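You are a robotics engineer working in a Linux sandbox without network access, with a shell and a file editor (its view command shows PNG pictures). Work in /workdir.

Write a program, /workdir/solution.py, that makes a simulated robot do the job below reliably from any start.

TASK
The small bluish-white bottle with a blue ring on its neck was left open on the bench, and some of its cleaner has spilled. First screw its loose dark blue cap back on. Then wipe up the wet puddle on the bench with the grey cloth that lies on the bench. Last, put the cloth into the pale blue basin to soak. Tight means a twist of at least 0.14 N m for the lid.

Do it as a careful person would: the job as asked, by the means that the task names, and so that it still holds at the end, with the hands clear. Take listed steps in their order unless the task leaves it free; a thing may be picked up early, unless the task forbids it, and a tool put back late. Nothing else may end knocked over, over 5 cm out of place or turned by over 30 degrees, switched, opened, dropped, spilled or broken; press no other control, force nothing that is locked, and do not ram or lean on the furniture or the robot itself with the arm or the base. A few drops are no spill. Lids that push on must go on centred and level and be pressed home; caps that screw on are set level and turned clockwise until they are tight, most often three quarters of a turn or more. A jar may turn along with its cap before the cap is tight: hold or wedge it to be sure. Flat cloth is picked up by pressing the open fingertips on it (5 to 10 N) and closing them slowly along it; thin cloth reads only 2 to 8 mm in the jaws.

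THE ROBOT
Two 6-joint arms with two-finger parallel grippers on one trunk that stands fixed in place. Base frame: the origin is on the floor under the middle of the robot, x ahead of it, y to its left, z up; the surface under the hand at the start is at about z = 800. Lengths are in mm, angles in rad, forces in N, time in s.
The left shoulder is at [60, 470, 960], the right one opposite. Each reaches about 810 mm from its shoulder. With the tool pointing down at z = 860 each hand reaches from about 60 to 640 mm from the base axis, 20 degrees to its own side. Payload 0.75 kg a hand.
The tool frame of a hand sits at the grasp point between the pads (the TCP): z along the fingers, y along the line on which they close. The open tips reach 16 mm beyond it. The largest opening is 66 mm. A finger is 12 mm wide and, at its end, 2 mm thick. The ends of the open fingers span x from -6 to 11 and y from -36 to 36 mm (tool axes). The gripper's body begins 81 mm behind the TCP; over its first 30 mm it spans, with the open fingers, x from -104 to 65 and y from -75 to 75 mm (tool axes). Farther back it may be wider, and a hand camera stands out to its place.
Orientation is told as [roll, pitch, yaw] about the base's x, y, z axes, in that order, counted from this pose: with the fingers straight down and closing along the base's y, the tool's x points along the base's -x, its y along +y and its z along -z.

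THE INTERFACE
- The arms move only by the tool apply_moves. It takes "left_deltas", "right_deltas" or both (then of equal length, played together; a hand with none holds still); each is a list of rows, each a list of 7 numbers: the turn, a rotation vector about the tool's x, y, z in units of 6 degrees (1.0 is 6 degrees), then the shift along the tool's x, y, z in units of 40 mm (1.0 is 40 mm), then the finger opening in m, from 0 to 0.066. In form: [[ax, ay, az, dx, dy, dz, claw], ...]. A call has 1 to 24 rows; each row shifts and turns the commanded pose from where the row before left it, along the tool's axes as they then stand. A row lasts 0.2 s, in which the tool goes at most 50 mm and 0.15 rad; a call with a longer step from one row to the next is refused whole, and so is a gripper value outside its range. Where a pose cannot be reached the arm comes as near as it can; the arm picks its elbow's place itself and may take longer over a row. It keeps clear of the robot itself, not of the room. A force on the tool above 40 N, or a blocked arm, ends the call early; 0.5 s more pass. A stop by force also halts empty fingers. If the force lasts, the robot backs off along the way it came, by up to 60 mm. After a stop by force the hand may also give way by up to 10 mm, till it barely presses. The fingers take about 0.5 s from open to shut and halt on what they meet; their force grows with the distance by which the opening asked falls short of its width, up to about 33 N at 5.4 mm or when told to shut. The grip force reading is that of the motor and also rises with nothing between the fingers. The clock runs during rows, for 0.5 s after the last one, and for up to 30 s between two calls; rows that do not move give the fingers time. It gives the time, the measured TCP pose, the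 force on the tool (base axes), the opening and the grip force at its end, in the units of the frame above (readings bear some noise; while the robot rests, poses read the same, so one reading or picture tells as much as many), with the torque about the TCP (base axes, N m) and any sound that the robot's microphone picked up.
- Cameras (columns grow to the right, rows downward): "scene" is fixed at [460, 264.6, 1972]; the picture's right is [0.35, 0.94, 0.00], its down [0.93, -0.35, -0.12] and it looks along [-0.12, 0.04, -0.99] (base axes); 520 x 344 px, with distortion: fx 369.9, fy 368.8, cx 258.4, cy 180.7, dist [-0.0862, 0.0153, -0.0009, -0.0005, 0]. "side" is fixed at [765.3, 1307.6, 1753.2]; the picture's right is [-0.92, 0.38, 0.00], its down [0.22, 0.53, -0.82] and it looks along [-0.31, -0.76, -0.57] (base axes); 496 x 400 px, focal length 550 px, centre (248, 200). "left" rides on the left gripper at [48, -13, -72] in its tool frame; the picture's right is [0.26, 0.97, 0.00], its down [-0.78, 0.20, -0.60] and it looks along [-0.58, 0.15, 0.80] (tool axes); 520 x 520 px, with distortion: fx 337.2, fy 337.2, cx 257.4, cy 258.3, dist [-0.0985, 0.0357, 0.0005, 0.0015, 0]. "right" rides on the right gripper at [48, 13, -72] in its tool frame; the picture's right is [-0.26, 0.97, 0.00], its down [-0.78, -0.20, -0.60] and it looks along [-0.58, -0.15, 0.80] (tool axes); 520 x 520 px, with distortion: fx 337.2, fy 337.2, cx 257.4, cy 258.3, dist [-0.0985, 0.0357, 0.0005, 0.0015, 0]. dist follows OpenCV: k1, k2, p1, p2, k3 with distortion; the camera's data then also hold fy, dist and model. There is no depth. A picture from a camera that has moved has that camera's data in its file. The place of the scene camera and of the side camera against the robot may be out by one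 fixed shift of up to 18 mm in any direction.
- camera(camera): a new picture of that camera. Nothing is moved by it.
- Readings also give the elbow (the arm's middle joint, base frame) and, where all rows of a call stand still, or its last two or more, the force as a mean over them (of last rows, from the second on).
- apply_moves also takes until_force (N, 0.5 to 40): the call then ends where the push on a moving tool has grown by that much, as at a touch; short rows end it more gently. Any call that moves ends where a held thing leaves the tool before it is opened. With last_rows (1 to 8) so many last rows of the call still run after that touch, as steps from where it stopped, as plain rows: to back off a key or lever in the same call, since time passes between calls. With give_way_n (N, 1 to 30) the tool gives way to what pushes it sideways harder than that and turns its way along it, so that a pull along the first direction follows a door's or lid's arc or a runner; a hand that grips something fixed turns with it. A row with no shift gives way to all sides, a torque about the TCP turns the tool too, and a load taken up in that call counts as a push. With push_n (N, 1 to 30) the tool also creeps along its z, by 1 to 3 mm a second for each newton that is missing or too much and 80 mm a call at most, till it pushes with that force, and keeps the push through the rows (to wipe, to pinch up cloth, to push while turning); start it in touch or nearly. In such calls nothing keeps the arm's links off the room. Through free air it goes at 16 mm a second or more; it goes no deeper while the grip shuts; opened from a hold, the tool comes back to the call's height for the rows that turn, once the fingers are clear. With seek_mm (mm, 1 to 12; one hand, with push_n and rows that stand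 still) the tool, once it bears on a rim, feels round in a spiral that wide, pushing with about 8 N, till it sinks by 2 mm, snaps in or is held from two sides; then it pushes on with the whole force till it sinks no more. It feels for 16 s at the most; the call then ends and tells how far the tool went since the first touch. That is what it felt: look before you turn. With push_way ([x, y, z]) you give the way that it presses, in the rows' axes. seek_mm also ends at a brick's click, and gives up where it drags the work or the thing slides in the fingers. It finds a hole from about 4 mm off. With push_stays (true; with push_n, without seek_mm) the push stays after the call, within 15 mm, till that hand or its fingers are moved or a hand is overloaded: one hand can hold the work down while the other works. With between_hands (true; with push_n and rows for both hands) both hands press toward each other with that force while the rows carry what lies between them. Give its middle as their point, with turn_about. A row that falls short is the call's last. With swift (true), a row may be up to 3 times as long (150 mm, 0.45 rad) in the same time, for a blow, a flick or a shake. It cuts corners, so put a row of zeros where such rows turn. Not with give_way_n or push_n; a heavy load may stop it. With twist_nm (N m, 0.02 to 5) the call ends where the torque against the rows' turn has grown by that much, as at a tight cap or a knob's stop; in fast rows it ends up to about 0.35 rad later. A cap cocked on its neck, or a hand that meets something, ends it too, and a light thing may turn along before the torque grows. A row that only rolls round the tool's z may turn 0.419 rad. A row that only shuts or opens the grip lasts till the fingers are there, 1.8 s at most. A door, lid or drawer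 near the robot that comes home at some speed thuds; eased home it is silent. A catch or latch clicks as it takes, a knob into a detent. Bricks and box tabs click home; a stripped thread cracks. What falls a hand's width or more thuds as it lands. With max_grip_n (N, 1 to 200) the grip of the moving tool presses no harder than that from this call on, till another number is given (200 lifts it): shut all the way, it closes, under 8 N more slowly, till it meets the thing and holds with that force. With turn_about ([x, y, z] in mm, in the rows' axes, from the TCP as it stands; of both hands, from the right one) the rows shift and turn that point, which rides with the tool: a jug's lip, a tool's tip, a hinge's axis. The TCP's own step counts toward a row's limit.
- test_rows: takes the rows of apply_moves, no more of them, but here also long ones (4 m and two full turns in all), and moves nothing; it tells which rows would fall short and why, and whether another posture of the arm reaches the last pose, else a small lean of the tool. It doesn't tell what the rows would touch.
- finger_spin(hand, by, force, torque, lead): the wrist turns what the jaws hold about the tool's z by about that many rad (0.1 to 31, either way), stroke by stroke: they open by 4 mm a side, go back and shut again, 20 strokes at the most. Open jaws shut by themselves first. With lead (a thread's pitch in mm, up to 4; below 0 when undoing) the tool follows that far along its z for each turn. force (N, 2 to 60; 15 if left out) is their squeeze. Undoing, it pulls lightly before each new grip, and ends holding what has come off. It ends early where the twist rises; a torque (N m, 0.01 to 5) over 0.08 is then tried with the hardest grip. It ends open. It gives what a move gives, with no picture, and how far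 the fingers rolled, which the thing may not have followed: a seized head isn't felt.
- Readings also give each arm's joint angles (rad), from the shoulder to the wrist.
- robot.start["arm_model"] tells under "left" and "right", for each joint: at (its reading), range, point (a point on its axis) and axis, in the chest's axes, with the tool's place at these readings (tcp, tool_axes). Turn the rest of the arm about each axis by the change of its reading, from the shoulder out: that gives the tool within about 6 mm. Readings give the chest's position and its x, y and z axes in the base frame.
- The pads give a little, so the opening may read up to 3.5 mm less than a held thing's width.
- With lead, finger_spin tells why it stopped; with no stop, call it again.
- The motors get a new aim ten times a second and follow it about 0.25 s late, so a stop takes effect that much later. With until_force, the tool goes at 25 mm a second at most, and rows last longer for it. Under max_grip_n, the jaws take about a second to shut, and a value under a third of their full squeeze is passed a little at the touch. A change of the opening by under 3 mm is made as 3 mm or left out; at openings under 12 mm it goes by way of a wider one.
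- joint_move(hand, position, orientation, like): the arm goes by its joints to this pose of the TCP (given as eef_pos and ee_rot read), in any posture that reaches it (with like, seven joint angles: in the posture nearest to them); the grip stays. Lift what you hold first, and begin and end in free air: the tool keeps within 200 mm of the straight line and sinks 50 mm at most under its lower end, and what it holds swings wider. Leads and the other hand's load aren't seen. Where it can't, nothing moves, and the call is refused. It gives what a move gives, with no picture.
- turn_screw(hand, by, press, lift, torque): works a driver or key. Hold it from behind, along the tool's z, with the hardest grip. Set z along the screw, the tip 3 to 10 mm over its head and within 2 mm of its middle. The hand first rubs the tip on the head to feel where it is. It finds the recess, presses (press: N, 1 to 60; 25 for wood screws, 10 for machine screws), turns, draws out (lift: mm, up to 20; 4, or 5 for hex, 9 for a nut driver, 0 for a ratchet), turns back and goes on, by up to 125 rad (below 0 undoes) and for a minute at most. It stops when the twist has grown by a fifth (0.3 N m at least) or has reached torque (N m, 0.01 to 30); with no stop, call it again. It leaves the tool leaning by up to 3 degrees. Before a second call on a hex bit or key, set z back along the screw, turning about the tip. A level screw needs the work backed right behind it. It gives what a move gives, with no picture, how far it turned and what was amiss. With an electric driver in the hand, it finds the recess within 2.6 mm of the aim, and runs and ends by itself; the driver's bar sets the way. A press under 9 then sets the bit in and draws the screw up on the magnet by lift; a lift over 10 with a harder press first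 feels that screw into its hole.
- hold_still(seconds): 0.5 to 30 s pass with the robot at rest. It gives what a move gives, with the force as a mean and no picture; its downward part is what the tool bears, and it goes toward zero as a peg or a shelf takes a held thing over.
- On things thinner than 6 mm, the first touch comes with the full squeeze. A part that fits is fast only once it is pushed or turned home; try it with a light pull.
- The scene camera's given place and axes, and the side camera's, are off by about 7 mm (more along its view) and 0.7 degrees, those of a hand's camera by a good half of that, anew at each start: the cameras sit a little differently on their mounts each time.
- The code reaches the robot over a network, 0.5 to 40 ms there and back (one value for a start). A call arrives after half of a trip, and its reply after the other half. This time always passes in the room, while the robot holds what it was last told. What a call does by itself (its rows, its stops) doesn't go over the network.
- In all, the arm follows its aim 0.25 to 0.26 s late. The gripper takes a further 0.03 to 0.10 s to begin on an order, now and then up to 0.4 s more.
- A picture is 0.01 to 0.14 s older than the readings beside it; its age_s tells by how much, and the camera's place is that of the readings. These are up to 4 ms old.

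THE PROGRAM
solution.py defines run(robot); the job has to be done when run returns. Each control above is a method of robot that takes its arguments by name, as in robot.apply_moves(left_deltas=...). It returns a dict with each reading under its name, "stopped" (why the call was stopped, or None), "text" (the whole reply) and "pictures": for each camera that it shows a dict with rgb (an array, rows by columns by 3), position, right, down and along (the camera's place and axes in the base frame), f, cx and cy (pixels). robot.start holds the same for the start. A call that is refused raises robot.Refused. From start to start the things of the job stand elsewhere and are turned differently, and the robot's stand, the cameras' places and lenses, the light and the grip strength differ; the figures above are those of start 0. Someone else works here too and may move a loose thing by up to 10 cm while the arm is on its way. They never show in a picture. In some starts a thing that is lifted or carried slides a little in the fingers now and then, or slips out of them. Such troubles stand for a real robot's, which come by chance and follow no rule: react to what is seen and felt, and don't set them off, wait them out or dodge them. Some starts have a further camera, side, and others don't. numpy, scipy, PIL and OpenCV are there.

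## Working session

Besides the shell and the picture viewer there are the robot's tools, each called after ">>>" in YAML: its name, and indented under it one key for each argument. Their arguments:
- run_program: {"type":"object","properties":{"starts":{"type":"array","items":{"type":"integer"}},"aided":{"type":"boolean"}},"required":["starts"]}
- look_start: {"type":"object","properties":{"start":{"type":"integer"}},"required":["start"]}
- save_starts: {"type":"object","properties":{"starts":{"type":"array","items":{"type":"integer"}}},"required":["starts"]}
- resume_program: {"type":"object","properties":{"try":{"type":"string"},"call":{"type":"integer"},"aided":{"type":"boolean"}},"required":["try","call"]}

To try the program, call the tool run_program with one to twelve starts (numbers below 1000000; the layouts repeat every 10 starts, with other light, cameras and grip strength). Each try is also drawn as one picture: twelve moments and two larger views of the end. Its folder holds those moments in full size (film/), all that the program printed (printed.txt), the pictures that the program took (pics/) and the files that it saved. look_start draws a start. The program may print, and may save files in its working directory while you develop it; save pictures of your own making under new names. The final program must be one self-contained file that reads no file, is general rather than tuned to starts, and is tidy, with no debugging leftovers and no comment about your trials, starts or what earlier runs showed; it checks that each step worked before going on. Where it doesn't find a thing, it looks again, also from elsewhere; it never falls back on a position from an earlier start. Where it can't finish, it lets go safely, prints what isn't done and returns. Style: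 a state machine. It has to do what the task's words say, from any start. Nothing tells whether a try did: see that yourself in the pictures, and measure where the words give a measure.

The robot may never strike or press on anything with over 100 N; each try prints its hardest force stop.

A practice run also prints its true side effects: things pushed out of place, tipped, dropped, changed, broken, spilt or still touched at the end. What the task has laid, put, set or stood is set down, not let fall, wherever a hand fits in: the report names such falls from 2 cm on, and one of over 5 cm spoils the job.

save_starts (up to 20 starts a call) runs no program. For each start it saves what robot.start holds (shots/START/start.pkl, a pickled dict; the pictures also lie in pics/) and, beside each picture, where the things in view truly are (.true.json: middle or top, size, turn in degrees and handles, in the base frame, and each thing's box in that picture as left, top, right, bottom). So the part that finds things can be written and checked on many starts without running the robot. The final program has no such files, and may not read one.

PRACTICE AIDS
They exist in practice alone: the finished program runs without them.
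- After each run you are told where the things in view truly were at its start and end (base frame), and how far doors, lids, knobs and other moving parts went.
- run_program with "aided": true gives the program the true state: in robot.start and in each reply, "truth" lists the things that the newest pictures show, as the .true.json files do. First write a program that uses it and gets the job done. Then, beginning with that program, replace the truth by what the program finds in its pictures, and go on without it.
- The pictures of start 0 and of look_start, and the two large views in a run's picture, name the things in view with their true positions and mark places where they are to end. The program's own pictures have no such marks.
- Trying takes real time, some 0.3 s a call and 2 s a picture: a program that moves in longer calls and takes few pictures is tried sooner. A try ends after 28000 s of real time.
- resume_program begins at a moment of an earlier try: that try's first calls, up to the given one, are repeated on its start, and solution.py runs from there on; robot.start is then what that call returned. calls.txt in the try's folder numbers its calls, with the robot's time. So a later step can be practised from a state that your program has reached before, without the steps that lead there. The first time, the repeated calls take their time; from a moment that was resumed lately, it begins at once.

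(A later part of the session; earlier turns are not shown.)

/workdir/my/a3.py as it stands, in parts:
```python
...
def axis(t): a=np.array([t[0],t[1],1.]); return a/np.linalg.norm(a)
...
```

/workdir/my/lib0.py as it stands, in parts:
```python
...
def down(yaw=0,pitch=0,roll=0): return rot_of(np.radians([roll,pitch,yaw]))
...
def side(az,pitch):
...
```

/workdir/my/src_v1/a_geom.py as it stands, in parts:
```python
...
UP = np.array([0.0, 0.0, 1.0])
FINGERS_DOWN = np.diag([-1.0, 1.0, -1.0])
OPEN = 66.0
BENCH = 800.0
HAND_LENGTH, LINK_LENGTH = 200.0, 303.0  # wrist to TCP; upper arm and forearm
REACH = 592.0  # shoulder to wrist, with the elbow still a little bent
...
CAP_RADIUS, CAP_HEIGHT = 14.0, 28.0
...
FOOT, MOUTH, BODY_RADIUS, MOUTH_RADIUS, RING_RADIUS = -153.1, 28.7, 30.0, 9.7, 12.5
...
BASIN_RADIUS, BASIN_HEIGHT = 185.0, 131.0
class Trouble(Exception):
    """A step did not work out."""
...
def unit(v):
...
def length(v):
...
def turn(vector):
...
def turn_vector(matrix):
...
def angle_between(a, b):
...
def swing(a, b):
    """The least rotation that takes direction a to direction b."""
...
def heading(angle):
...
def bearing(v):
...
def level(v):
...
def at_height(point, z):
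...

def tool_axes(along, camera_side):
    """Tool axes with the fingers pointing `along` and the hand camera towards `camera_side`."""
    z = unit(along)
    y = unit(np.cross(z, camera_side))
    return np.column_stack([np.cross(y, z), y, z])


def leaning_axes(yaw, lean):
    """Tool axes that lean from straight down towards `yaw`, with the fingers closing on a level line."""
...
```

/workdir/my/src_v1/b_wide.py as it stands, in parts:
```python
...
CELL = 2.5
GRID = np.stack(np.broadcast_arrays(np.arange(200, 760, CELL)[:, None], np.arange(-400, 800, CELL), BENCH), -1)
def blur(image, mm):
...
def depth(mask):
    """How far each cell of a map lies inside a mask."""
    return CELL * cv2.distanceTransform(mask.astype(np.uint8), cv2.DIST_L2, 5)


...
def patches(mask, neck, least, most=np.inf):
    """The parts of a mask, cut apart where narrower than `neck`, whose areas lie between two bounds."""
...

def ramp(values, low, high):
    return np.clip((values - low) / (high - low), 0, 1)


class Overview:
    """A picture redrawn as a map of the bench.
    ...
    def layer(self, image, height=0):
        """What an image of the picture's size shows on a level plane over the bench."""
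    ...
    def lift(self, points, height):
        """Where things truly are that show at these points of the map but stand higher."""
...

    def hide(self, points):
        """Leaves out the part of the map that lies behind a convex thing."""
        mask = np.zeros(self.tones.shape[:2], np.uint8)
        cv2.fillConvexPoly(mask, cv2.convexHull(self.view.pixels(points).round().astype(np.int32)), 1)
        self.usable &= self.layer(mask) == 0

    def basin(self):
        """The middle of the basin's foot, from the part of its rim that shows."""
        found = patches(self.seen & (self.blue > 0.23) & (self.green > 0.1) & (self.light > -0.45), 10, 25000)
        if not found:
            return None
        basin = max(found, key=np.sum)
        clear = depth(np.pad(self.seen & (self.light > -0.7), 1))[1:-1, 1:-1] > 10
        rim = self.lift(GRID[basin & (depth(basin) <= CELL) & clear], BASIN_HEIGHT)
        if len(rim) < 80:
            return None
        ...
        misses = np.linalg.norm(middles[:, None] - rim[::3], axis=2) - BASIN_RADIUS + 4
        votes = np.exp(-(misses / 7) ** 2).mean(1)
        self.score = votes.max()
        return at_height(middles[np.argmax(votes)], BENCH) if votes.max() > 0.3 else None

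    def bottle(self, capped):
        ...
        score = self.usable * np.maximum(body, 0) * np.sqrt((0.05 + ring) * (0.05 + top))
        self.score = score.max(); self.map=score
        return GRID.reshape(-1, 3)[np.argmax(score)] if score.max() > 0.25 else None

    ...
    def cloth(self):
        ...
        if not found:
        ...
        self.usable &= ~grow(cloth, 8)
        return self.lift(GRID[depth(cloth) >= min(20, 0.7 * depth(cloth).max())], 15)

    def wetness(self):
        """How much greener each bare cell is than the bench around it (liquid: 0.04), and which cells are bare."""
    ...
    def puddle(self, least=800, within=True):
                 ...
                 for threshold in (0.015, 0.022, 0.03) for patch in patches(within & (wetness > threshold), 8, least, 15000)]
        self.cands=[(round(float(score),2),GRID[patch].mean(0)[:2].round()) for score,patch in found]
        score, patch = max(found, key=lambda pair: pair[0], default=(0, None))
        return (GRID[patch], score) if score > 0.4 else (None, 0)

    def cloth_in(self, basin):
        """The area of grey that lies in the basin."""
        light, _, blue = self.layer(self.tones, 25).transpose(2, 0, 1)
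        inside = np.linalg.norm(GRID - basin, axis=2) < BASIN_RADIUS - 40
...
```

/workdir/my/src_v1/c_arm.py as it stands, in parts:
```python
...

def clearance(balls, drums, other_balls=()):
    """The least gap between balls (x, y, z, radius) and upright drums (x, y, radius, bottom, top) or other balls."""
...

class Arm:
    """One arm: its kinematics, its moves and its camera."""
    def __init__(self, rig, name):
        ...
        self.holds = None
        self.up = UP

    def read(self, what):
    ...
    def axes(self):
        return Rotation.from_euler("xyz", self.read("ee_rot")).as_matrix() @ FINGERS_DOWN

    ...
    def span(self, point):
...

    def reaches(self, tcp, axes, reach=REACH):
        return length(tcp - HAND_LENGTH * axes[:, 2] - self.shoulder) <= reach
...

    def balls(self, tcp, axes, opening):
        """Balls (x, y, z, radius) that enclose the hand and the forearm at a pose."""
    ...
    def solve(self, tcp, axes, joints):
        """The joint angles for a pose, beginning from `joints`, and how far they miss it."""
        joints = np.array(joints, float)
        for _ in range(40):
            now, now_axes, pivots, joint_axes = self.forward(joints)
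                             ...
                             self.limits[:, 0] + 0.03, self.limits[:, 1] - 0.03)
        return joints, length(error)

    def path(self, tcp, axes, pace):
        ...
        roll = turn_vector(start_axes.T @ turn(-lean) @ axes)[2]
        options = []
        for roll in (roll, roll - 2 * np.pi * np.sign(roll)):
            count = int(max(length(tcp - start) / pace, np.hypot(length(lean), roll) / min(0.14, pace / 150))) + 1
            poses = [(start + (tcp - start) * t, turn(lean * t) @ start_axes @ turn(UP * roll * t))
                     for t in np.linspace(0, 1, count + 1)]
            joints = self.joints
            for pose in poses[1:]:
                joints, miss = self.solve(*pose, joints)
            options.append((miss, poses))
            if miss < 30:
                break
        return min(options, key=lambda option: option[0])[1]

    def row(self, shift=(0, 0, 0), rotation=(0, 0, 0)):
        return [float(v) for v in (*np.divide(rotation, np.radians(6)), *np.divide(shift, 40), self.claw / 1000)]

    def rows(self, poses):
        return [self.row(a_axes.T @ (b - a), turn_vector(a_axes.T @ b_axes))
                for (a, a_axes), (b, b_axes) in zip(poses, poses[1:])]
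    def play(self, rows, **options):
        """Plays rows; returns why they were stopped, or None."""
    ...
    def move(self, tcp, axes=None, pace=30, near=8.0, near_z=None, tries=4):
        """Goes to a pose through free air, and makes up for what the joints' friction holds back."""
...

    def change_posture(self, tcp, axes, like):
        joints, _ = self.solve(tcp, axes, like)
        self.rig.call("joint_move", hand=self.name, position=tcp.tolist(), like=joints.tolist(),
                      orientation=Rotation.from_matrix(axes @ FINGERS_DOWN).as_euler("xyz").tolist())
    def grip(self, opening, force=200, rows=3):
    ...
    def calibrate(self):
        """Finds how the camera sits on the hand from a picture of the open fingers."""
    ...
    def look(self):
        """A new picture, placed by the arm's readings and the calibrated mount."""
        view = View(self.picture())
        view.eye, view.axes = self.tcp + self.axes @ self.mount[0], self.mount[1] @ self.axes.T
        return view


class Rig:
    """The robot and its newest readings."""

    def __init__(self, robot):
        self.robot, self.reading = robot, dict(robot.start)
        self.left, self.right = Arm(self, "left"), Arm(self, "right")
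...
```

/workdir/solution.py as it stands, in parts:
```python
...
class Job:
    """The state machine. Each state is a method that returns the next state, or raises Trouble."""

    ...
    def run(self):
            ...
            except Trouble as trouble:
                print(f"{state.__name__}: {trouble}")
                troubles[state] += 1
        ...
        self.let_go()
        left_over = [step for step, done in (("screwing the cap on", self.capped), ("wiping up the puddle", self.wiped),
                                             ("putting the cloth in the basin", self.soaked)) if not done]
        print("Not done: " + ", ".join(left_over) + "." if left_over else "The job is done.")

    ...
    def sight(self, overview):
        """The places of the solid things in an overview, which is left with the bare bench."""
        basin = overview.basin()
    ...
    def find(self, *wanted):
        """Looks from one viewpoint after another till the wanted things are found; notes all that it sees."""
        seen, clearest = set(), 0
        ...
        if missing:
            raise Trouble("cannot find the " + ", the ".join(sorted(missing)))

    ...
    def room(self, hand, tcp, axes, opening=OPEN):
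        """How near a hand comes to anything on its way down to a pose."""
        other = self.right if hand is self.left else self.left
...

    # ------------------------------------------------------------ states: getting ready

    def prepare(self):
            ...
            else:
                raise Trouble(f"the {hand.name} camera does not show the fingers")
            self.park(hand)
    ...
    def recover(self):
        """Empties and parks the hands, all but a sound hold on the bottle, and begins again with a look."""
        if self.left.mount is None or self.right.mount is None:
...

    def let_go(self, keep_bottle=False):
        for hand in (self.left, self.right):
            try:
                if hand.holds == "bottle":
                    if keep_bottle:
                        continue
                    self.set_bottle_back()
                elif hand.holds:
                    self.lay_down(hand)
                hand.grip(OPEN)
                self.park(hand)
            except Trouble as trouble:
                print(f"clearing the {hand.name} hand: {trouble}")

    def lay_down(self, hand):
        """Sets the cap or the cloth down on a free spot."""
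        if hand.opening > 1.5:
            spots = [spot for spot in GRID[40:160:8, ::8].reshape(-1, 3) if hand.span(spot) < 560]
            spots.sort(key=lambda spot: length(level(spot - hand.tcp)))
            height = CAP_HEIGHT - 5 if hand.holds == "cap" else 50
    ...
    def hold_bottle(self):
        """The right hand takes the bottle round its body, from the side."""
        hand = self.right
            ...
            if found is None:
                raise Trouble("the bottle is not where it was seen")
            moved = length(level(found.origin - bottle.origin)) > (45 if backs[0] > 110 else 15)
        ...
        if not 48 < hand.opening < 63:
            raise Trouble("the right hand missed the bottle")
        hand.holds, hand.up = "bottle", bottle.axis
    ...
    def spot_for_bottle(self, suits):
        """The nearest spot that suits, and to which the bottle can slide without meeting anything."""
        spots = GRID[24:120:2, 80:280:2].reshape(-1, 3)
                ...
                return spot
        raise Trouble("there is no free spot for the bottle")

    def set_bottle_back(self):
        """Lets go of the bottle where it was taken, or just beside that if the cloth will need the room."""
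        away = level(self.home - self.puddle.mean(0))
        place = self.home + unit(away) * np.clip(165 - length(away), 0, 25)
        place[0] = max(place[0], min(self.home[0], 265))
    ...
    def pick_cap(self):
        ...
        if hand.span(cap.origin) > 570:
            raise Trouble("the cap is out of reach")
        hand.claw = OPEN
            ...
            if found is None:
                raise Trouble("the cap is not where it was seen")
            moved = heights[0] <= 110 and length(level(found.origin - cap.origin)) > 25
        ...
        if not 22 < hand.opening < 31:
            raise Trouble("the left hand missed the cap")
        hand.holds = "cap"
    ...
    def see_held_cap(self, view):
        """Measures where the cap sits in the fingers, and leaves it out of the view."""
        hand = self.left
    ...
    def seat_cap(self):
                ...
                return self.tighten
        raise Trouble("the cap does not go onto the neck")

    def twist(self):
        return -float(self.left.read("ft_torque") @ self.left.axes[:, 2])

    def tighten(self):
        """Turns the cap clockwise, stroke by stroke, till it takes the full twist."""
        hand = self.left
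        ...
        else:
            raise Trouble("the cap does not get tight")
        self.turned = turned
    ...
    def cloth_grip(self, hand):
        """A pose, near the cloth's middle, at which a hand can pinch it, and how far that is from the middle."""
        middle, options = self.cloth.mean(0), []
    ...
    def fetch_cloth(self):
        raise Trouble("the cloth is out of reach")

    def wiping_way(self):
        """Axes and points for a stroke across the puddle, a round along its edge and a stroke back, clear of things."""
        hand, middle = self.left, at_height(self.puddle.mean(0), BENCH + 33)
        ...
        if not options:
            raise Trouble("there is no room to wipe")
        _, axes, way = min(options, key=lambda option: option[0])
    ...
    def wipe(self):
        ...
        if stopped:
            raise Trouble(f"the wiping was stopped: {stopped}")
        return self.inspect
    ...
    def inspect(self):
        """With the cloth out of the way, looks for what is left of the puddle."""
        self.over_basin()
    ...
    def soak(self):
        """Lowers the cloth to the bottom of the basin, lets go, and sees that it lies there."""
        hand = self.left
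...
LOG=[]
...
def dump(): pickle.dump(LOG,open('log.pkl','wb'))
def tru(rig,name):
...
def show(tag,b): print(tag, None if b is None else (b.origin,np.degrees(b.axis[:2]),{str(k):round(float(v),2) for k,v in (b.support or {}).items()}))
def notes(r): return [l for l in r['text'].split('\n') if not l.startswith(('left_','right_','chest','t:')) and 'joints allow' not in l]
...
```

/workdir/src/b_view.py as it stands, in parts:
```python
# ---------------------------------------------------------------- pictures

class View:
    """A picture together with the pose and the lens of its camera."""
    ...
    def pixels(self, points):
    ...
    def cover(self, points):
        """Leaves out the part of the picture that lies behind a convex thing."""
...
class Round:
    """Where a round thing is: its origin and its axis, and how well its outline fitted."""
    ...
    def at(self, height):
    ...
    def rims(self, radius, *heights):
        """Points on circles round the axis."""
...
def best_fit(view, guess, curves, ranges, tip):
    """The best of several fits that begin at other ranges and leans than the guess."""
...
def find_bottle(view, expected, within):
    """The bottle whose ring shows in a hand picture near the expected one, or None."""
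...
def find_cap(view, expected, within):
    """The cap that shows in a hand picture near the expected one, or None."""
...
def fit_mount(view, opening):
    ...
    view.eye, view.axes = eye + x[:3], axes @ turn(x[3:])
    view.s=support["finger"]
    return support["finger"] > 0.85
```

View /workdir/my/a.png

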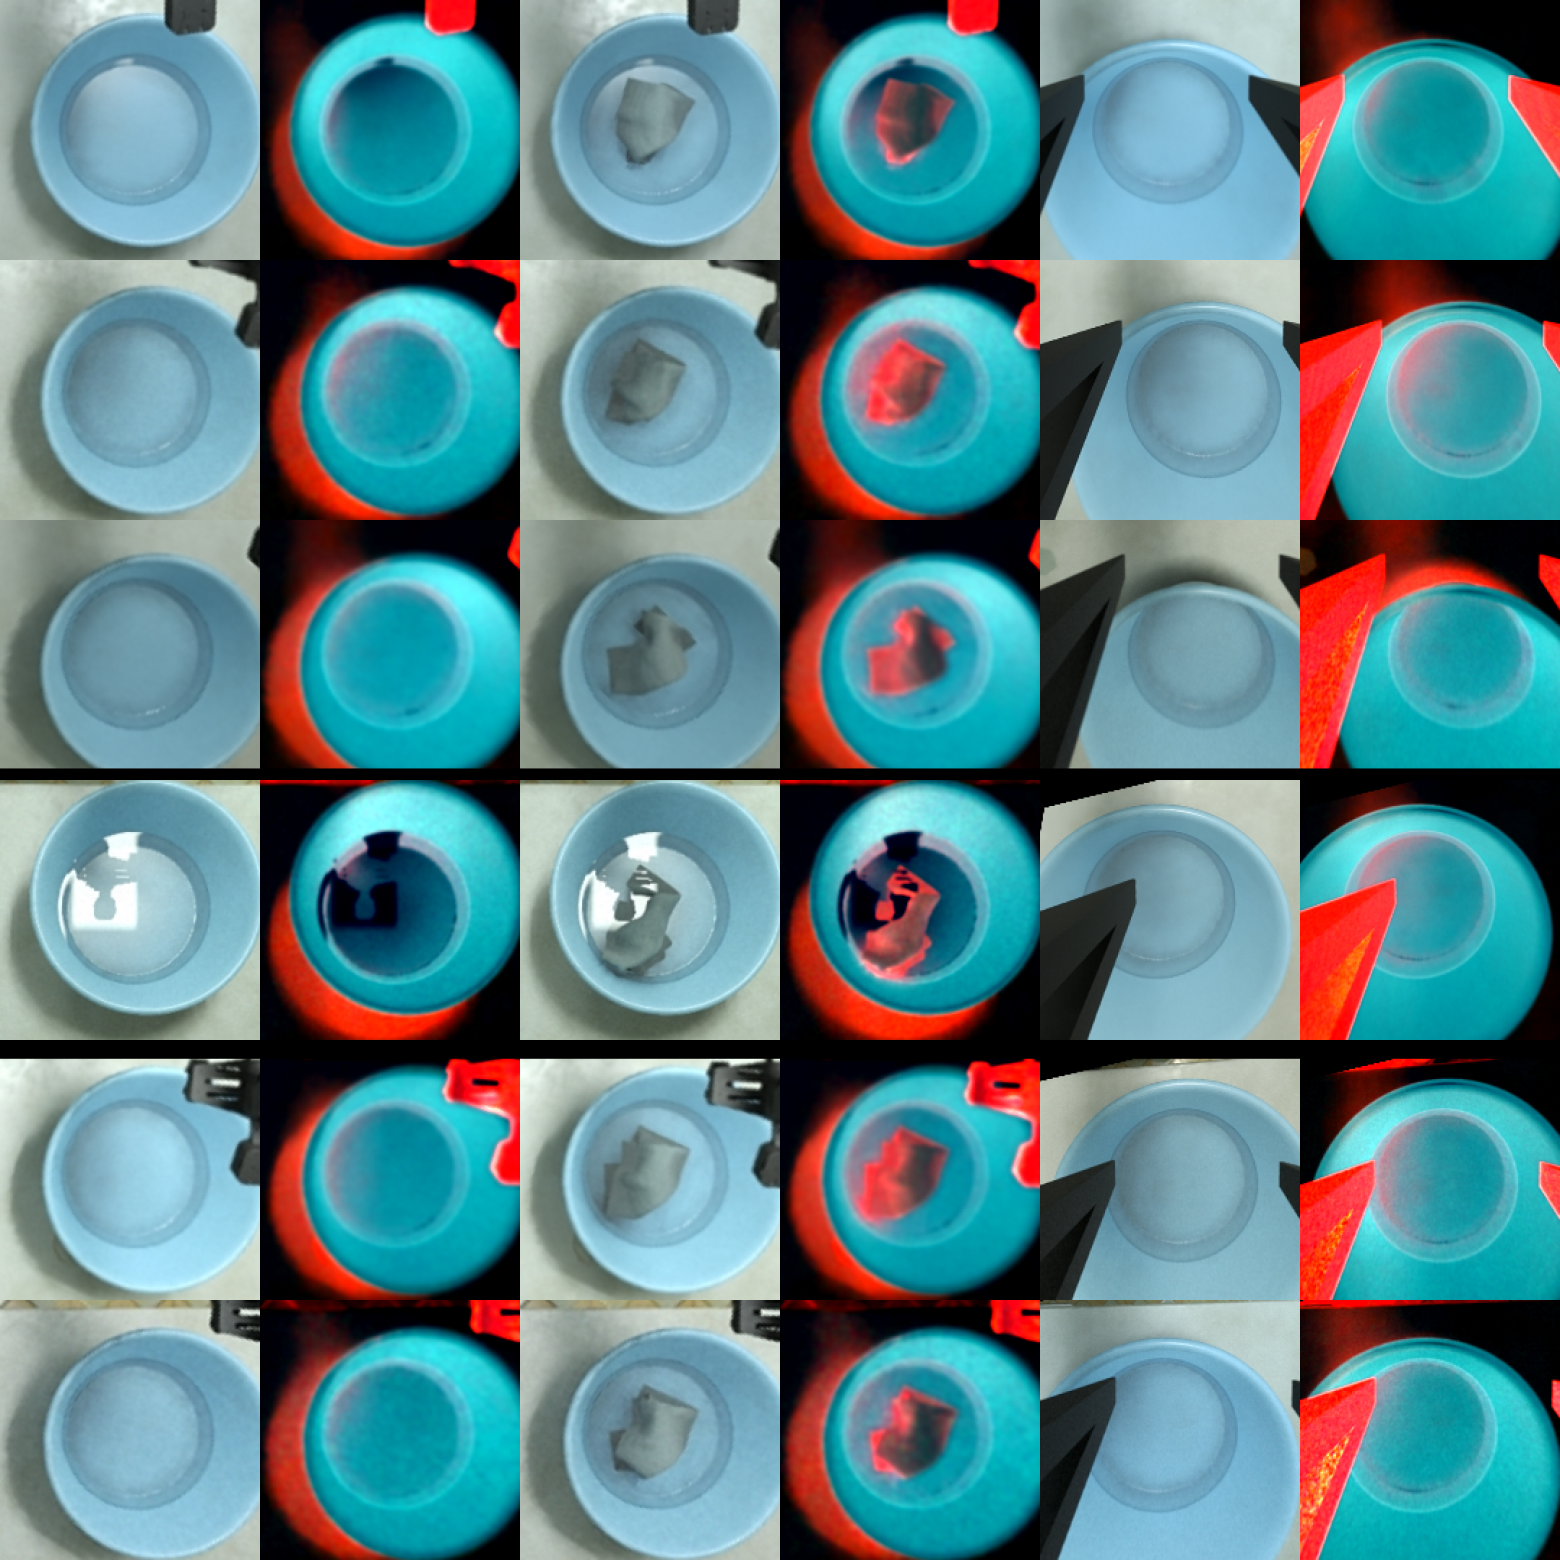

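```bash
cd /workdir && python3 - <<'E'
p='src/b_view.py'; s=open(p).read()
s=s.replace('view.s=support["finger"]\n    ','')
open(p,'w').write(s)

p='src/b_wide.py'; s=open(p).read()
s=s.replace('''    return CELL * cv2.distanceTransform(mask.astype(np.uint8), cv2.DIST_L2, 5)''','''    return CELL * np.minimum(cv2.distanceTransform(mask.astype(np.uint8), cv2.DIST_L2, 5), 1e4)''')
s=s.replace('''        self.score = votes.max()\n''','').replace('''        self.score = score.max(); self.map=score\n''','')
s=s.replace('''        self.cands=[(round(float(score),2),GRID[patch].mean(0)[:2].round()) for score,patch in found]\n''','')
s=s.replace('''def ramp(values''','''def core(patch):
    """The points of the bench that lie well within a patch."""
    return GRID[depth(patch) >= min(20, 0.7 * depth(patch).max())]


def ramp(values''')
s=s.replace('''    def hide(self, points):
        """Leaves out the part of the map that lies behind a convex thing."""
        mask = np.zeros(self.tones.shape[:2], np.uint8)
        cv2.fillConvexPoly(mask, cv2.convexHull(self.view.pixels(points).round().astype(np.int32)), 1)
        self.usable &= self.layer(mask) == 0
''','''    def behind(self, points, height=0):
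        """The cells of a level plane that lie behind a convex thing."""
        mask = np.zeros(self.tones.shape[:2], np.uint8)
        cv2.fillConvexPoly(mask, cv2.convexHull(self.view.pixels(points).round().astype(np.int32)), 1)
        return self.layer(mask, height) > 0

    def hide(self, points):
        """Leaves out the part of the map that lies behind a convex thing."""
        self.seen &= ~self.behind(points)
        self.usable &= self.seen
''')
s=s.replace('''        return self.lift(GRID[depth(cloth) >= min(20, 0.7 * depth(cloth).max())], 15)
''','''        return self.lift(core(cloth), 15)

    def cloth_in(self, basin):
        """The points well within a cloth that lies in the basin: a patch that is darker and greyer than the basin."""
        light, _, blue = self.layer(self.tones, 25).transpose(2, 0, 1)
        inside = self.behind(Round(basin, UP).rims(BASIN_RADIUS - 15, BASIN_HEIGHT), 25)
        found = patches(inside & (blue < 0.28) & (light < -0.08) & (light > -0.8), 15, 1500)
        return core(max(found, key=np.sum)) if found else None

    def cloth_at(self, point):
        """Whether most of the bench round a point is covered, as far as it shows."""
        around = self.seen & (np.linalg.norm((GRID - point)[..., :2], axis=2) < 35)
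        covered = (blur(self.blue + self.green, 3) > 0.135) | (self.light < -0.6)
        return covered[around].sum() >= 0.6 * around.sum()
''')
s=s[:s.rindex('\n    def cloth_in(self, basin):\n        """The area')]+'\n\n'
open(p,'w').write(s)

p='src/c_arm.py'; s=open(p).read()
a=s.index('def clearance'); b=s.index('class Arm')
s=s[:a]+'''def clearance(balls, rings, other_balls=()):
    """The least gap from balls (x, y, z, radius) to upright rings (x, y, inner, outer, bottom, top) and other balls."""
    gaps = [np.full(balls.shape[:-1], 1000.0)]
    for x, y, inner, outer, bottom, top in rings:
        radius = np.hypot(balls[..., 0] - x, balls[..., 1] - y)
        beside = np.maximum(inner - radius, radius - outer)
        over = np.maximum(bottom - balls[..., 2], balls[..., 2] - top)
        gaps.append(np.hypot(np.maximum(beside, 0), np.maximum(over, 0))
                    + np.minimum(np.maximum(beside, over), 0) - balls[..., 3])
    gaps += [np.linalg.norm(balls[..., :3] - other[:3], axis=-1) - other[3] - balls[..., 3] for other in other_balls]
    return np.min(gaps, axis=(0, -1))


'''+s[b:]
s=s.replace('''        self.up = UP
''','''        self.sag = np.eye(3)  # turns the tool's axes as they are read into the true ones
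''')
s=s.replace('''        return Rotation.from_euler("xyz", self.read("ee_rot")).as_matrix() @ FINGERS_DOWN''','''        return self.sag @ Rotation.from_euler("xyz", self.read("ee_rot")).as_matrix() @ FINGERS_DOWN''')
a=s.index('    def reaches'); b=s.index('    def balls')
s=s[:a]+'''    def reaches(self, tcp, axes, spare=0):
        return length(tcp - HAND_LENGTH * self.sag.T @ axes[:, 2] - self.shoulder) <= REACH - spare

    def facing(self, point, roll=0.0):
        """Axes with the fingers down and the camera looking outwards over a point, or rolled from there."""
        return leaning_axes(bearing(self.outward(point)) + roll, 0)

    def tipped(self, tcp, axes):
        """These axes, tipped outwards as far as it takes to reach a point."""
        hinge = np.cross(self.outward(tcp), UP)
        for _ in range(32):
            if self.reaches(tcp, axes, 8):
                break
            axes = turn(0.04 * hinge) @ axes
        return axes

'''+s[b:]
s=s.replace('''        joints = np.array(joints, float)
        for _ in range(40):''','''        joints, axes = np.array(joints, float), self.sag.T @ axes
        for _ in range(40):''')
s=s.replace('''        """The joint angles for a pose, beginning from `joints`, and how far they miss it."""''','''        """The joint angles that come nearest to a pose, beginning from `joints`."""''')
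s=s.replace("        return joints, length(error)\n","        return joints\n")
a=s.index('        options = []\n        for roll in (roll'); b=s.index('    def row(self')
s=s[:a]+'''        for roll in (roll, roll - 2 * np.pi * np.sign(roll)):
            count = int(max(length(tcp - start) / pace, np.hypot(length(lean), roll) / min(0.14, pace / 150))) + 1
            poses = [(start + (tcp - start) * t, turn(lean * t) @ start_axes @ turn(UP * roll * t))
                     for t in np.linspace(0, 1, count + 1)]
            if abs(roll) < 0.5:
                break
            joints = self.joints
            for pose in poses[1:]:
                joints = self.solve(*pose, joints)
            if self.limits[6, 0] + 0.04 < joints[6] < self.limits[6, 1] - 0.04:
                break
        return poses

'''+s[b:]
s=s.replace('''        return [self.row(a_axes.T @ (b - a), turn_vector(a_axes.T @ b_axes))''','''        return [self.row(a_axes.T @ self.sag @ (b - a), turn_vector(a_axes.T @ b_axes))''')
s=s.replace('''    def change_posture(self, tcp, axes, like):
        joints, _ = self.solve(tcp, axes, like)
''','''    def travel(self, tcp, axes=None, pace=40):
        """A rough move, with the hand tipped outwards where it would not reach otherwise."""
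        self.move(tcp, self.tipped(tcp, self.axes if axes is None else axes), pace, near=25)

    def press(self, force, rows, **options):
        """Plays rows while the tool pushes straight down."""
        return self.play(rows, push_n=force, push_way=(-UP @ self.sag.T @ self.axes).tolist(), **options)

    def change_posture(self, tcp, axes, like):
        self.sag = np.eye(3)
        joints = self.solve(tcp, axes, like)
''')
s=s.replace('''        view.eye, view.axes = self.tcp + self.axes @ self.mount[0], self.mount[1] @ self.axes.T
        return view
''','''        view.eye, view.axes = self.tcp + self.axes @ self.mount[0], self.mount[1] @ self.axes.T
        return view

    def plumb(self, thing):
        """Puts the seeming lean of an upright thing down to the arm's sag, and gives the thing without it."""
        righting = swing(thing.axis, UP)
        self.sag = righting @ self.sag
        return Round(self.tcp + righting @ (thing.origin - self.tcp), UP)
''')
open(p,'w').write(s)

p='src/a_geom.py'; s=open(p).read()
s=s.replace('''def tool_axes(along''','''def distances(points, place):
    """How far each point lies from a place, seen from above."""
    return np.linalg.norm((points - place)[..., :2], axis=-1)


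def tool_axes(along''')
open(p,'w').write(s)
p='src/b_wide.py'; s=open(p).read()
s=s.replace("(np.linalg.norm((GRID - point)[..., :2], axis=2) < 35)","(distances(GRID, point) < 35)")
open(p,'w').write(s)
E
cat > src/d_job.py <<'E'
# ---------------------------------------------------------------- the job

TRAVEL = BENCH + 245  # the height of the TCP at which the fingers clear the bottle
NECK_SPAN = 505.0  # from the left shoulder: so far the left hand can stand upright over the neck
CAP_SPAN = 560.0  # and so far over a cap on the bench
TWIST = 0.25  # N m beyond the wrist's own friction, well over what counts as tight


class Places:
    """Where the things are. The scene camera's error is learnt from the left hand's close looks."""

    def __init__(self):
        self.sightings, self.errors = {}, []

    def __getitem__(self, name):
        place, viewpoint = self.sightings[name]
        return place + self.correction(viewpoint)

    def correction(self, viewpoint):
        return np.median(self.errors, 0) if viewpoint == "scene" and self.errors else np.zeros(3)

    def note(self, name, place, viewpoint=None):
        self.sightings[name] = place, viewpoint

    def shift(self, name, way):
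        place, viewpoint = self.sightings[name]
        self.note(name, place + way, viewpoint)

    def confirm(self, name, place):
        seen, viewpoint = self.sightings[name]
        if viewpoint == "scene" and distances(place, seen) < 45:
            self.errors.append(level(place - seen))
        self.note(name, place)

    def rings(self):
        """The bottle and the basin's wall as stacks of upright rings."""
        stacks = dict(bottle=[(-30, 30, 0, 130), (-22, 22, 130, 142), (-15, 15, 142, 190)],
                      basin=[(100, 145, 0, 55), (125, 168, 55, 95), (148, BASIN_RADIUS, 95, BASIN_HEIGHT)])
        return [(*self[name][:2], inner, outer, BENCH + bottom, BENCH + top)
                for name, stack in stacks.items() for inner, outer, bottom, top in stack]


class Job:
    """The state machine. Each state is a method that returns the next state, or raises Trouble."""

    def __init__(self, robot):
        self.rig = Rig(robot)
        self.left, self.right = self.rig.left, self.rig.right
        self.places = Places()
        self.viewpoints = [camera for camera in ("scene", "side") if camera in robot.start["pictures"]]
        self.viewpoints += [(self.right, 0.95), (self.left, -0.7), (self.left, -0.1), (self.right, 0.5)]
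        self.seated = self.capped = self.wiped = self.soaked = False
        self.home = None  # the right hand's place when it took hold of the bottle
        self.cap_in_hand = None  # in the left tool's axes
        self.turned = 0.0  # how far the cap has been screwed on
        self.wipes = 0
        self.doubted_cloth = None  # where the cloth was thought to lie when a hand did not see it there

    def run(self):
        state, troubles = self.prepare, Counter()
        while state:
            try:
                state = state()
            except Trouble as trouble:
                print(f"{state.__name__}: {trouble}")
                troubles[state] += 1
                state = self.recover if troubles[state] <= 5 and troubles.total() <= 16 else None
        self.let_go()
        left_over = [step for step, done in (("screwing the cap on", self.capped), ("wiping up the puddle", self.wiped),
                                             ("putting the cloth in the basin", self.soaked)) if not done]
        print("Not done: " + ", ".join(left_over) + "." if left_over else "The job is done.")

    # ------------------------------------------------------------ looking and keeping clear

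    def overviews(self):
        """The bench as the fixed cameras show it, and then as each free hand's camera does from high up."""
        for viewpoint in self.viewpoints:
            if isinstance(viewpoint, str):
                yield viewpoint, Overview(View(self.rig.call("camera", camera=viewpoint)["pictures"][viewpoint]))
                continue
            hand, yaw = viewpoint
            if not hand.holds:
                hand.travel(at_height(hand.shoulder + 340 * heading(yaw), BENCH + 380), leaning_axes(yaw, 0.25))
                view = hand.look()
                self.park(hand)
                yield viewpoint, Overview(view)

    def sight(self, viewpoint, overview):
        """The places of the solid things in an overview, which is left with the bare bench."""
        basin = overview.basin()
        if basin is not None:
            overview.hide(np.vstack([Round(basin, UP).rims(200, BASIN_HEIGHT), Round(basin, UP).rims(135, 0)]))
        if self.right.holds == "bottle":
            bottle = self.places["bottle"] - self.places.correction(viewpoint)
        else:
            bottle = overview.bottle(self.seated)
        if bottle is not None:
            overview.hide(Round(bottle, UP).rims(BODY_RADIUS + 5, 0, 135))
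            overview.hide(Round(bottle, UP).rims(CAP_RADIUS + 4, 135, 190))
        cloth = overview.cloth()
        if cloth is None and basin is not None and self.capped:
            cloth = overview.cloth_in(basin)
        places = dict(basin=basin, cap=overview.cap(), cloth=cloth, bottle=None if self.right.holds else bottle)
        return {name: place for name, place in places.items() if place is not None}

    def find(self, *wanted):
        """Looks from one viewpoint after another till the wanted things are found; notes all that it sees."""
        seen, clearest = set(), 0
        for viewpoint, overview in self.overviews():
            for name, place in self.sight(viewpoint, overview).items():
                if name not in seen:
                    self.places.note(name, place, viewpoint)
                    seen.add(name)
            if "puddle" in wanted and "puddle" not in seen:
                puddle, clearness = overview.puddle()
                if clearness > clearest:
                    self.places.note("puddle", puddle, viewpoint)
                    clearest = clearness
                if clearness >= 0.6:
                    seen.add("puddle")
            if seen >= set(wanted):
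                return
        missing = set(wanted) - seen - ({"puddle"} if clearest else set())
        if missing:
            raise Trouble("cannot find the " + ", the ".join(sorted(missing)))

    def room(self, hand, tcp, axes, opening=OPEN):
        """How near a hand comes to anything on its way down to a pose."""
        other = self.right if hand is self.left else self.left
        balls = np.vstack([hand.balls(tcp - back * axes[:, 2], axes, opening) for back in (0, 30, 60, 100)])
        return clearance(balls, self.places.rings(), other.balls(other.tcp, other.axes, other.opening))

    def free_spot(self, near, span, gap):
        """The nearest spot within the left hand's span that leaves a gap to the bottle and the basin."""
        spots = GRID[36:160:4, ::4].reshape(-1, 3)
        lack = [distances(spots, self.left.shoulder) - span, 330 - distances(spots, self.left.shoulder),
                gap + BODY_RADIUS - distances(spots, self.places["bottle"]),
                gap + BASIN_RADIUS - distances(spots, self.places["basin"])]
        if not self.capped:
            lack.append(80 - distances(spots, self.places["puddle"].mean(0)))
        return spots[np.argmin(distances(spots, near) + 10 * np.maximum(lack, 0).sum(0))]

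    def rise(self, hand):
        """Backs out along the fingers and goes up to where the hand clears everything."""
        if hand.tcp[2] < TRAVEL - 100:
            hand.travel(hand.tcp - 90 * hand.axes[:, 2], pace=20)
        if hand.tcp[2] < TRAVEL - 10:
            hand.travel(at_height(hand.tcp, TRAVEL), pace=25)

    def park(self, hand):
        """Rises, draws in and swings to a place beside the work."""
        self.rise(hand)
        if hand.tcp[2] < TRAVEL + 50:
            inward = -hand.outward(hand.tcp) * np.clip(hand.span(hand.tcp) - 400, 0, 80)
            hand.travel(at_height(hand.tcp + inward, TRAVEL + 65))
        place = at_height(hand.shoulder + [190, 0, 0], BENCH + 350)
        if length(hand.tcp - place) > 30:
            hand.change_posture(place, FINGERS_DOWN, [0, -0.3, 0, 1.5, 0, 1.9, 0])

    def lay_down(self, hand):
        """Sets the cap or the cloth down on a free spot."""
        if hand.opening > 1.5:
            self.rise(hand)
            if hand.holds == "cap":
                spot = self.free_spot(hand.tcp, 480, 100) + 22 * UP
                axes, _ = self.cap_grip(spot)
            else:
                spot = self.free_spot(hand.tcp, 600, 115) + 50 * UP
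                axes = hand.tipped(spot, hand.facing(spot))
            self.carry(hand, at_height(spot, TRAVEL), axes)
            hand.move(spot + 15 * UP, hand.tipped(spot + 15 * UP, axes), pace=20, near_z=12)
            hand.press(3, [hand.row()] * 10)
        hand.grip(OPEN)
        hand.holds = None

    def carry(self, hand, tcp, axes):
        """Carries a thing to a pose; the hanging cloth goes round the bottle if that is in the way."""
        bottle, way = self.places["bottle"], level(tcp - hand.tcp)
        share = level(bottle - hand.tcp) @ way / max(way @ way, 1)
        beside = level(hand.tcp + share * way - bottle)
        if hand.holds == "cloth" and 0 < share < 1 and length(beside) < 125:
            bend = at_height(bottle + 135 * unit(beside), tcp[2])
            hand.travel(bend, hand.facing(bend), pace=30)
        hand.travel(tcp, axes, pace=30)
        self.check_hold(hand)

    def check_hold(self, hand):
        if hand.opening < 2:
            raise Trouble(f"the {hand.holds} is not in the fingers")

    def let_go(self, keep_bottle=False):
        """Sets down what the hands hold, and parks them."""
        for hand in (self.left, self.right):
            if hand.holds == "bottle" and keep_bottle:
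                continue
            for step in (self.set_bottle_back if hand.holds == "bottle" else self.lay_down, self.park):
                try:
                    if hand.holds or step == self.park or hand.claw < OPEN:
                        step(hand)
                except Trouble as trouble:
                    print(f"clearing the {hand.name} hand: {trouble}")

    # ------------------------------------------------------------ states: getting ready

    def prepare(self):
        for hand in (self.left, self.right):
            self.park(hand)
            for yaw in (0, 0.5, 0.9, 0.25):
                if yaw:
                    place = at_height(hand.shoulder + 320 * heading(-hand.side * yaw), BENCH + 310)
                    hand.travel(place, hand.facing(place))
                if hand.calibrate():
                    break
            else:
                raise Trouble(f"the {hand.name} camera does not show the fingers")
            self.park(hand)
        return self.survey

    def survey(self):
        """Looks the bench over and takes up the job where it stands."""
        if self.capped:
            self.find("bottle", "basin", "cloth")
            return self.pick_cloth
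        if not self.right.holds:
            self.find("bottle", "basin", "puddle", *([] if self.seated else ["cap"]))
            return self.hold_bottle
        if self.seated:
            return self.regrip_cap
        self.find("cap")
        return self.pick_cap

    def recover(self):
        """Empties and parks the hands, all but a sound hold on the bottle, and begins again with a look."""
        self.let_go(keep_bottle=not self.capped and self.right.opening > 45)
        return self.prepare if self.left.mount is None or self.right.mount is None else self.survey

    # ------------------------------------------------------------ states: the bottle

    def hold_bottle(self):
        """The right hand takes the bottle round its body, from the side."""
        hand = self.right
        bottle = Round(self.places["bottle"] - FOOT * UP, UP)

        def pose(back):
            axes = tool_axes(hand.outward(bottle.origin) - 0.17 * UP, -UP)
            return bottle.at(-65) - min(back, hand.span(bottle.origin) - 290) * axes[:, 2], axes

        tcp, axes = pose(150)
        hand.change_posture(at_height(tcp, TRAVEL), axes, [bearing(hand.outward(tcp)), -0.3, 0, 2.6, 0, -1, 0])
        for back, within in ((160, 140), (110, 30), (60, 15)):
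            hand.move(*pose(back), near=3, near_z=12)
            found = find_bottle(hand.look(), bottle, within)
            if found is None:
                raise Trouble("the bottle is not where it was seen")
            bottle = hand.plumb(found)
        hand.move(*pose(30), near=1.5, near_z=12)
        hand.move(*pose(0), near=1.5, near_z=12, pace=12)
        hand.grip(0, force=15, rows=6)
        if not 48 < hand.opening < 63:
            raise Trouble("the right hand missed the bottle")
        hand.holds, self.home = "bottle", hand.tcp
        if distances(bottle.origin, self.places["bottle"]) > 40:
            self.places.note("bottle", at_height(bottle.origin, BENCH))
        return self.survey if self.seated else self.pick_cap

    def slide_bottle(self, place):
        hand, start = self.right, self.right.tcp
        goal = start + level(place - self.places["bottle"])
        for _ in range(4):
            if distances(goal, hand.tcp) < 4 or hand.step(at_height(goal, hand.tcp[2]), pace=8):
                break
        self.places.shift("bottle", level(hand.tcp - start))

    def spot_for_bottle(self, suits):
        """The nearest spot that suits, and to which the bottle can slide without meeting anything."""
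        bottle, spots = self.places["bottle"], GRID[24:120:2, 80:280:2].reshape(-1, 3)
        avoid = [(self.places["basin"], BASIN_RADIUS + 50), (self.places["puddle"].mean(0), 80)]
        avoid += [] if self.left.holds or self.seated else [(self.places["cap"], 60)]
        for spot in spots[np.argsort(distances(spots, bottle))]:
            way = np.linspace(bottle, spot, 12)
            if 420 < self.right.span(spot) < 720 and suits(spot) and all(
                    distances(way, place).min() > min(gap, distances(bottle, place) - 1) for place, gap in avoid):
                return spot
        raise Trouble("there is no free spot for the bottle")

    def set_bottle_back(self, hand):
        """Lets go of the bottle where it was taken, or just beside that if the cloth will need the room."""
        home = self.places["bottle"] + level(self.home - hand.tcp)
        away = level(home - self.places["puddle"].mean(0))
        place = home + unit(away) * np.clip(165 - length(away), 0, 25)
        place[0] = max(place[0], min(home[0], 265))
        if hand.opening > 45:
            self.slide_bottle(place)
        hand.grip(OPEN, rows=4)
        hand.holds = None

    def release_bottle(self):
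        self.set_bottle_back(self.right)
        self.park(self.right)
        return self.survey

    # ------------------------------------------------------------ states: the cap

    def cap_grip(self, tcp):
        """The upright axes with which the left hand has room at a point, and that room."""
        rolls = np.arange(-2.7, 2.8, 0.15)
        rooms = [self.room(self.left, tcp, self.left.facing(tcp, roll), 50) for roll in rolls]
        best = np.argmax(np.minimum(rooms, 35) - 2 * np.abs(rolls - 0.5))
        return self.left.facing(tcp, rolls[best]), rooms[best]

    def see_cap(self, cap, within, view=None):
        found = find_cap(view or self.left.look(), cap, within)
        if found is None:
            raise Trouble("the cap is not where it was seen")
        return found

    def see_bottle(self, view, within):
        """Finds the bottle in a picture of the left hand, which learns its sag from it."""
        found = find_bottle(view, Round(self.places["bottle"] - FOOT * UP, UP), within)
        if found is None:
            raise Trouble("the bottle does not show")
        bottle = self.left.plumb(found)
        self.places.confirm("bottle", at_height(bottle.origin, BENCH))
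        return bottle

    def grip_cap(self, cap, axes):
        """Comes down on an upright cap, with looks on the way, and shuts the fingers on it."""
        hand = self.left
        for height in (110, 45):
            tcp = cap.origin + height * UP
            if tcp[2] < hand.tcp[2] + 20:
                hand.move(tcp, hand.tipped(tcp, axes), near=3, near_z=10)
                cap = Round(self.see_cap(cap, 30).origin, UP)
        hand.claw = 50
        hand.move(cap.at(25), axes, near=1.2, near_z=6, pace=10)
        hand.move(cap.at(8), axes, near=1.2, near_z=2, pace=10)
        hand.grip(0, force=20, rows=6)
        if not 22 < hand.opening < 31:
            raise Trouble("the left hand missed the cap")
        return cap

    def pick_cap(self):
        hand, place = self.left, self.places["cap"]
        towards = bearing(self.places["bottle"] - place) - bearing(hand.outward(place))
        hand.travel(at_height(place, TRAVEL + 30), hand.facing(place, np.clip(np.angle(np.exp(1j * towards)), -2.5, 2.5)))
        self.see_bottle(hand.look(), 100)
        cap = self.see_cap(Round(self.places["cap"], UP), 140)
        cap = Round(at_height(cap.origin, place[2]), UP)
        if hand.span(cap.origin) > CAP_SPAN:
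            raise Trouble("the cap is out of reach")
        if self.cap_grip(cap.at(8))[1] < 12:
            self.places.confirm("cap", cap.origin)
            distance = max(distances(self.places["bottle"], cap.origin) + 20, 115)
            self.slide_bottle(self.spot_for_bottle(lambda spot: distances(spot, cap.origin) > distance))
        axes, _ = self.cap_grip(cap.at(8))
        hand.travel(at_height(cap.origin, TRAVEL), axes)
        self.places.confirm("cap", self.grip_cap(cap, axes).origin)
        hand.holds, self.cap_in_hand = "cap", Round([0, 0, 8], -UP)
        self.rise(hand)
        self.check_hold(hand)
        return self.seat_cap

    def see_held_cap(self, view):
        """Measures where the cap sits in the fingers, and leaves it out of the view."""
        hand = self.left
        self.check_hold(hand)
        cap = self.see_cap(Round(hand.tcp + hand.axes @ self.cap_in_hand.origin, -hand.axes[:, 2]), 20, view)
        view.cover(cap.rims(CAP_RADIUS, -CAP_HEIGHT / 2, CAP_HEIGHT / 2))
        self.cap_in_hand = Round((cap.origin - hand.tcp) @ hand.axes, cap.axis @ hand.axes)
        x, _, z = self.cap_in_hand.origin
        if abs(x) > 5 or z > 19 or angle_between(self.cap_in_hand.axis, -UP) > 0.14:
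            raise Trouble("the cap has slid in the fingers")

    def seat_cap(self):
        """Lines the cap up with the neck by sight while it sinks; where it meets the rim, it rises and tries again."""
        hand = self.left
        if hand.span(self.places["bottle"]) > NECK_SPAN + 5:
            self.slide_bottle(self.spot_for_bottle(lambda spot: hand.span(spot) < NECK_SPAN))
        axes = hand.facing(self.places["bottle"], 2.3)
        hand.travel(at_height(self.places["bottle"], TRAVEL + 5) - 15 * axes[:, 0], axes, pace=30)
        bottle, bias = None, np.zeros(3)

        def offset():
            return hand.tcp + hand.axes @ self.cap_in_hand.at(-CAP_HEIGHT / 2) - bottle.at(MOUTH) - bias

        for _ in range(45):
            view = hand.look()
            self.see_held_cap(view)
            found = bottle and best_fit(view, bottle, bottle_curves, (1,), 0.03)
            bottle = hand.plumb(found) if found and found.support["all"] > 0.6 else self.see_bottle(view, 60)
            aside, gap = level(offset()), offset()[2]
            if gap < 4:
                hand.move(hand.tcp + (22 - gap) * UP, pace=10, near=5)
            elif gap > 11 or length(aside) > 0.8:
                hand.step(hand.tcp - aside - max(0.45 * gap * (gap > 11), 1.5) * UP, axes if gap > 16 else None, pace=6)
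            else:
                hand.step(hand.tcp - (gap + 6) * UP, pace=3)
                for _ in range(2):
                    hand.press(5, [hand.row()] * 8)
                    if offset()[2] < -15:
                        hand.holds, self.seated = None, True
                        return self.tighten
                sight_line = bottle.at(MOUTH) - view.eye
                bias = bias + sight_line * np.clip(offset()[2], -3, 3) / sight_line[2]
                hand.move(hand.tcp + 22 * UP, pace=10, near=5)
        raise Trouble("the cap does not go onto the neck")

    def regrip_cap(self):
        """Takes hold again of a cap that sits on the neck."""
        hand, bottle = self.left, self.places["bottle"]
        if hand.span(bottle) > NECK_SPAN + 5:
            self.slide_bottle(self.spot_for_bottle(lambda spot: hand.span(spot) < NECK_SPAN))
        cap = Round(self.places["bottle"] + (MOUTH - FOOT - 6) * UP, UP)
        axes = hand.facing(cap.origin, 2.3)
        hand.travel(at_height(cap.origin, TRAVEL + 10), axes)
        view = hand.look()
        cap = find_cap(view, cap, 60)
        if cap is None:
            self.seated = False
            raise Trouble("the cap is not on the neck")
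        self.grip_cap(Round(cap.origin, UP), axes)
        return self.tighten

    def twist(self):
        return -float(self.left.read("ft_torque") @ self.left.axes[:, 2])

    def tighten(self):
        """Turns the cap clockwise, stroke by stroke, till it takes the full twist."""
        hand = self.left
        self.right.grip(0, force=28)
        hand.grip(0)
        friction, resists = None, 0
        while friction is None or self.twist() < friction + TWIST:
            if self.turned > 5 * np.pi:
                raise Trouble("the cap does not get tight")
            roll = hand.joints[6]
            rows = int((roll - hand.limits[6, 0] - 0.1) / 0.1)
            if rows < 1:
                hand.grip(45)
                hand.play([hand.row(rotation=(0, 0, -0.4))] * 7)
                hand.grip(0, rows=5)
                continue
            if resists:
                hand.play([hand.row(rotation=(0, 0, 0.05))])
                resists -= 1
            elif hand.play([hand.row(rotation=(0, 0, 0.1))] * min(rows, 24 if friction else 8), push_n=4, twist_nm=0.16):
                resists = 12
            self.turned += max(roll - hand.joints[6], 0.01)
            friction = friction or np.clip(self.twist(), 0.04, 0.2)
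            if self.twist() > friction + 0.1:
                resists = max(resists, 2)
        if self.turned < 2:
            hand.play([hand.row(rotation=(0, 0, -0.1))] * int(10 * self.turned + 3))
            hand.holds, self.seated, self.turned = "cap", False, 0.0
            raise Trouble("the cap has gone on askew")
        cap = Round(hand.tcp + 7 * hand.axes[:, 2], UP)
        hand.grip(50)
        hand.travel(hand.tcp + 45 * UP, pace=15)
        self.see_cap(cap, 15)
        self.capped, hand.claw = True, OPEN
        self.park(hand)
        return self.release_bottle

    # ------------------------------------------------------------ states: the cloth

    def cloth_grip(self, hand):
        """A pose, near the cloth's middle, at which a hand can pinch it, and how far that is from the middle."""
        cloth = self.places["cloth"]
        middle, options = cloth.mean(0), []
        for point in cloth[::7]:
            tcp = at_height(point, BENCH + 22)
            for swerve in (0, -0.35, 0.35, -0.7, 0.7):
                for lean in np.arange(0, 0.86, 0.07):
                    axes = leaning_axes(bearing(hand.outward(tcp)) + swerve, lean)
                    if hand.reaches(tcp, axes):
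                        options.append((length(point - middle) + 70 * lean ** 2 + 15 * abs(swerve), tcp, axes))
                        break
        for _, tcp, axes in sorted(options, key=lambda option: option[0]):
            if self.room(hand, tcp, axes) > 20:
                return tcp, axes, distances(tcp, middle)
        return None, None, np.inf

    def pinch_cloth(self, hand, tcp, axes):
        """Presses the open fingertips on the cloth, closes them slowly and lifts it."""
        hover, middle = tcp - 130 * axes[:, 2], self.places["cloth"].mean(0)
        hand.travel(at_height(hover - 40 * hand.outward(hover), TRAVEL + 20), axes)
        hand.travel(at_height(hover, max(hover[2], TRAVEL - 60)), axes)
        hand.move(hover, hand.tipped(hover, axes), near_z=12)
        looked_again = self.doubted_cloth is not None and distances(middle, self.doubted_cloth) < 15
        if not looked_again and not Overview(hand.look()).cloth_at(tcp):
            self.doubted_cloth = middle
            raise Trouble("the cloth is not where it was seen")
        hand.move(tcp - 30 * axes[:, 2], axes, pace=15, near=5, near_z=12)
        hand.step(tcp + 12 * UP, axes, pace=8)
        hand.press(7, [hand.row()] * 10)
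        rows = []
        for hand.claw in np.r_[np.linspace(60, 0, 11), 0, 0, 0]:
            rows.append(hand.row())
        if hand.press(7, rows, max_grip_n=200):
            hand.grip(0)
        hand.holds = "cloth"
        self.rise(hand)
        self.check_hold(hand)

    def pick_cloth(self):
        tcp, axes, off_middle = self.cloth_grip(self.left)
        if off_middle > 60:
            return self.fetch_cloth
        self.pinch_cloth(self.left, tcp, axes)
        return self.soak if self.wiped else self.wipe

    def fetch_cloth(self):
        """The right hand brings a far cloth to where the left one can take it."""
        tcp, axes, _ = self.cloth_grip(self.right)
        if tcp is None:
            raise Trouble("the cloth is out of reach")
        self.pinch_cloth(self.right, tcp, axes)
        self.lay_down(self.right)
        self.park(self.right)
        return self.survey

    def wiping_way(self):
        """Axes and points for a stroke across the puddle, a round along its edge and a stroke back, clear of things."""
        hand, puddle = self.left, self.places["puddle"]
        middle = at_height(puddle.mean(0), BENCH + 33)
        radius = np.clip(np.percentile(distances(puddle, middle), 80), 20, 60)
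        spots = middle + np.mgrid[-100:101:5, -100:101:5, 0:1].reshape(3, -1).T
        outward = hand.outward(middle)
        edge = middle + radius * np.array([heading(bearing(outward) + angle) for angle in np.linspace(np.pi, 4 * np.pi, 37)])
        wanted = np.vstack([np.linspace(middle + 1.4 * radius * outward, edge[0], 10), edge,
                            np.linspace(edge[-1], middle - 1.4 * radius * outward, 10)])
        options = []
        for roll in np.arange(-2.4, 2.5, 0.15):
            axes = hand.tipped(wanted[0] + 30 * UP, hand.facing(middle, roll))
            balls = hand.balls(middle, axes, 15) + np.pad(spots - middle, ((0, 0), (0, 1)))[:, None]
            free = spots[(clearance(balls, self.places.rings()) > 12) & (distances(spots, self.places["bottle"]) > 110)
                         & (distances(spots, self.places["basin"]) > BASIN_RADIUS)]
            if len(free):
                gaps = distances(wanted[:, None], free)
                options.append((gaps.min(1).mean() + abs(roll), axes, free[gaps.argmin(1)]))
        if not options:
            raise Trouble("there is no room to wipe")
        return min(options, key=lambda option: option[0])[1:]

    def wipe(self):
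        hand = self.left
        axes, way = self.wiping_way()
        self.carry(hand, at_height(way[0], max(hand.tcp[2], TRAVEL) - 20), axes)
        hand.move(way[0] + 30 * UP, axes, pace=20, near_z=12)
        hand.press(6, [hand.row()] * 14)
        self.check_hold(hand)
        way = way + level(hand.tcp - way[0]) * np.linspace(1, 0, len(way))[:, None] ** 8
        way = np.vstack([np.linspace(a, b, int(length(b - a) / 10) + 1, endpoint=False) for a, b in zip(way, way[1:])])
        stopped = hand.press(6, hand.rows([(point, hand.axes) for point in way]))
        if stopped:
            raise Trouble(f"the wiping was stopped: {stopped}")
        self.rise(hand)
        self.check_hold(hand)
        self.wipes += 1
        return self.inspect

    def over_basin(self):
        hand, tcp = self.left, self.places["basin"] + 370 * UP
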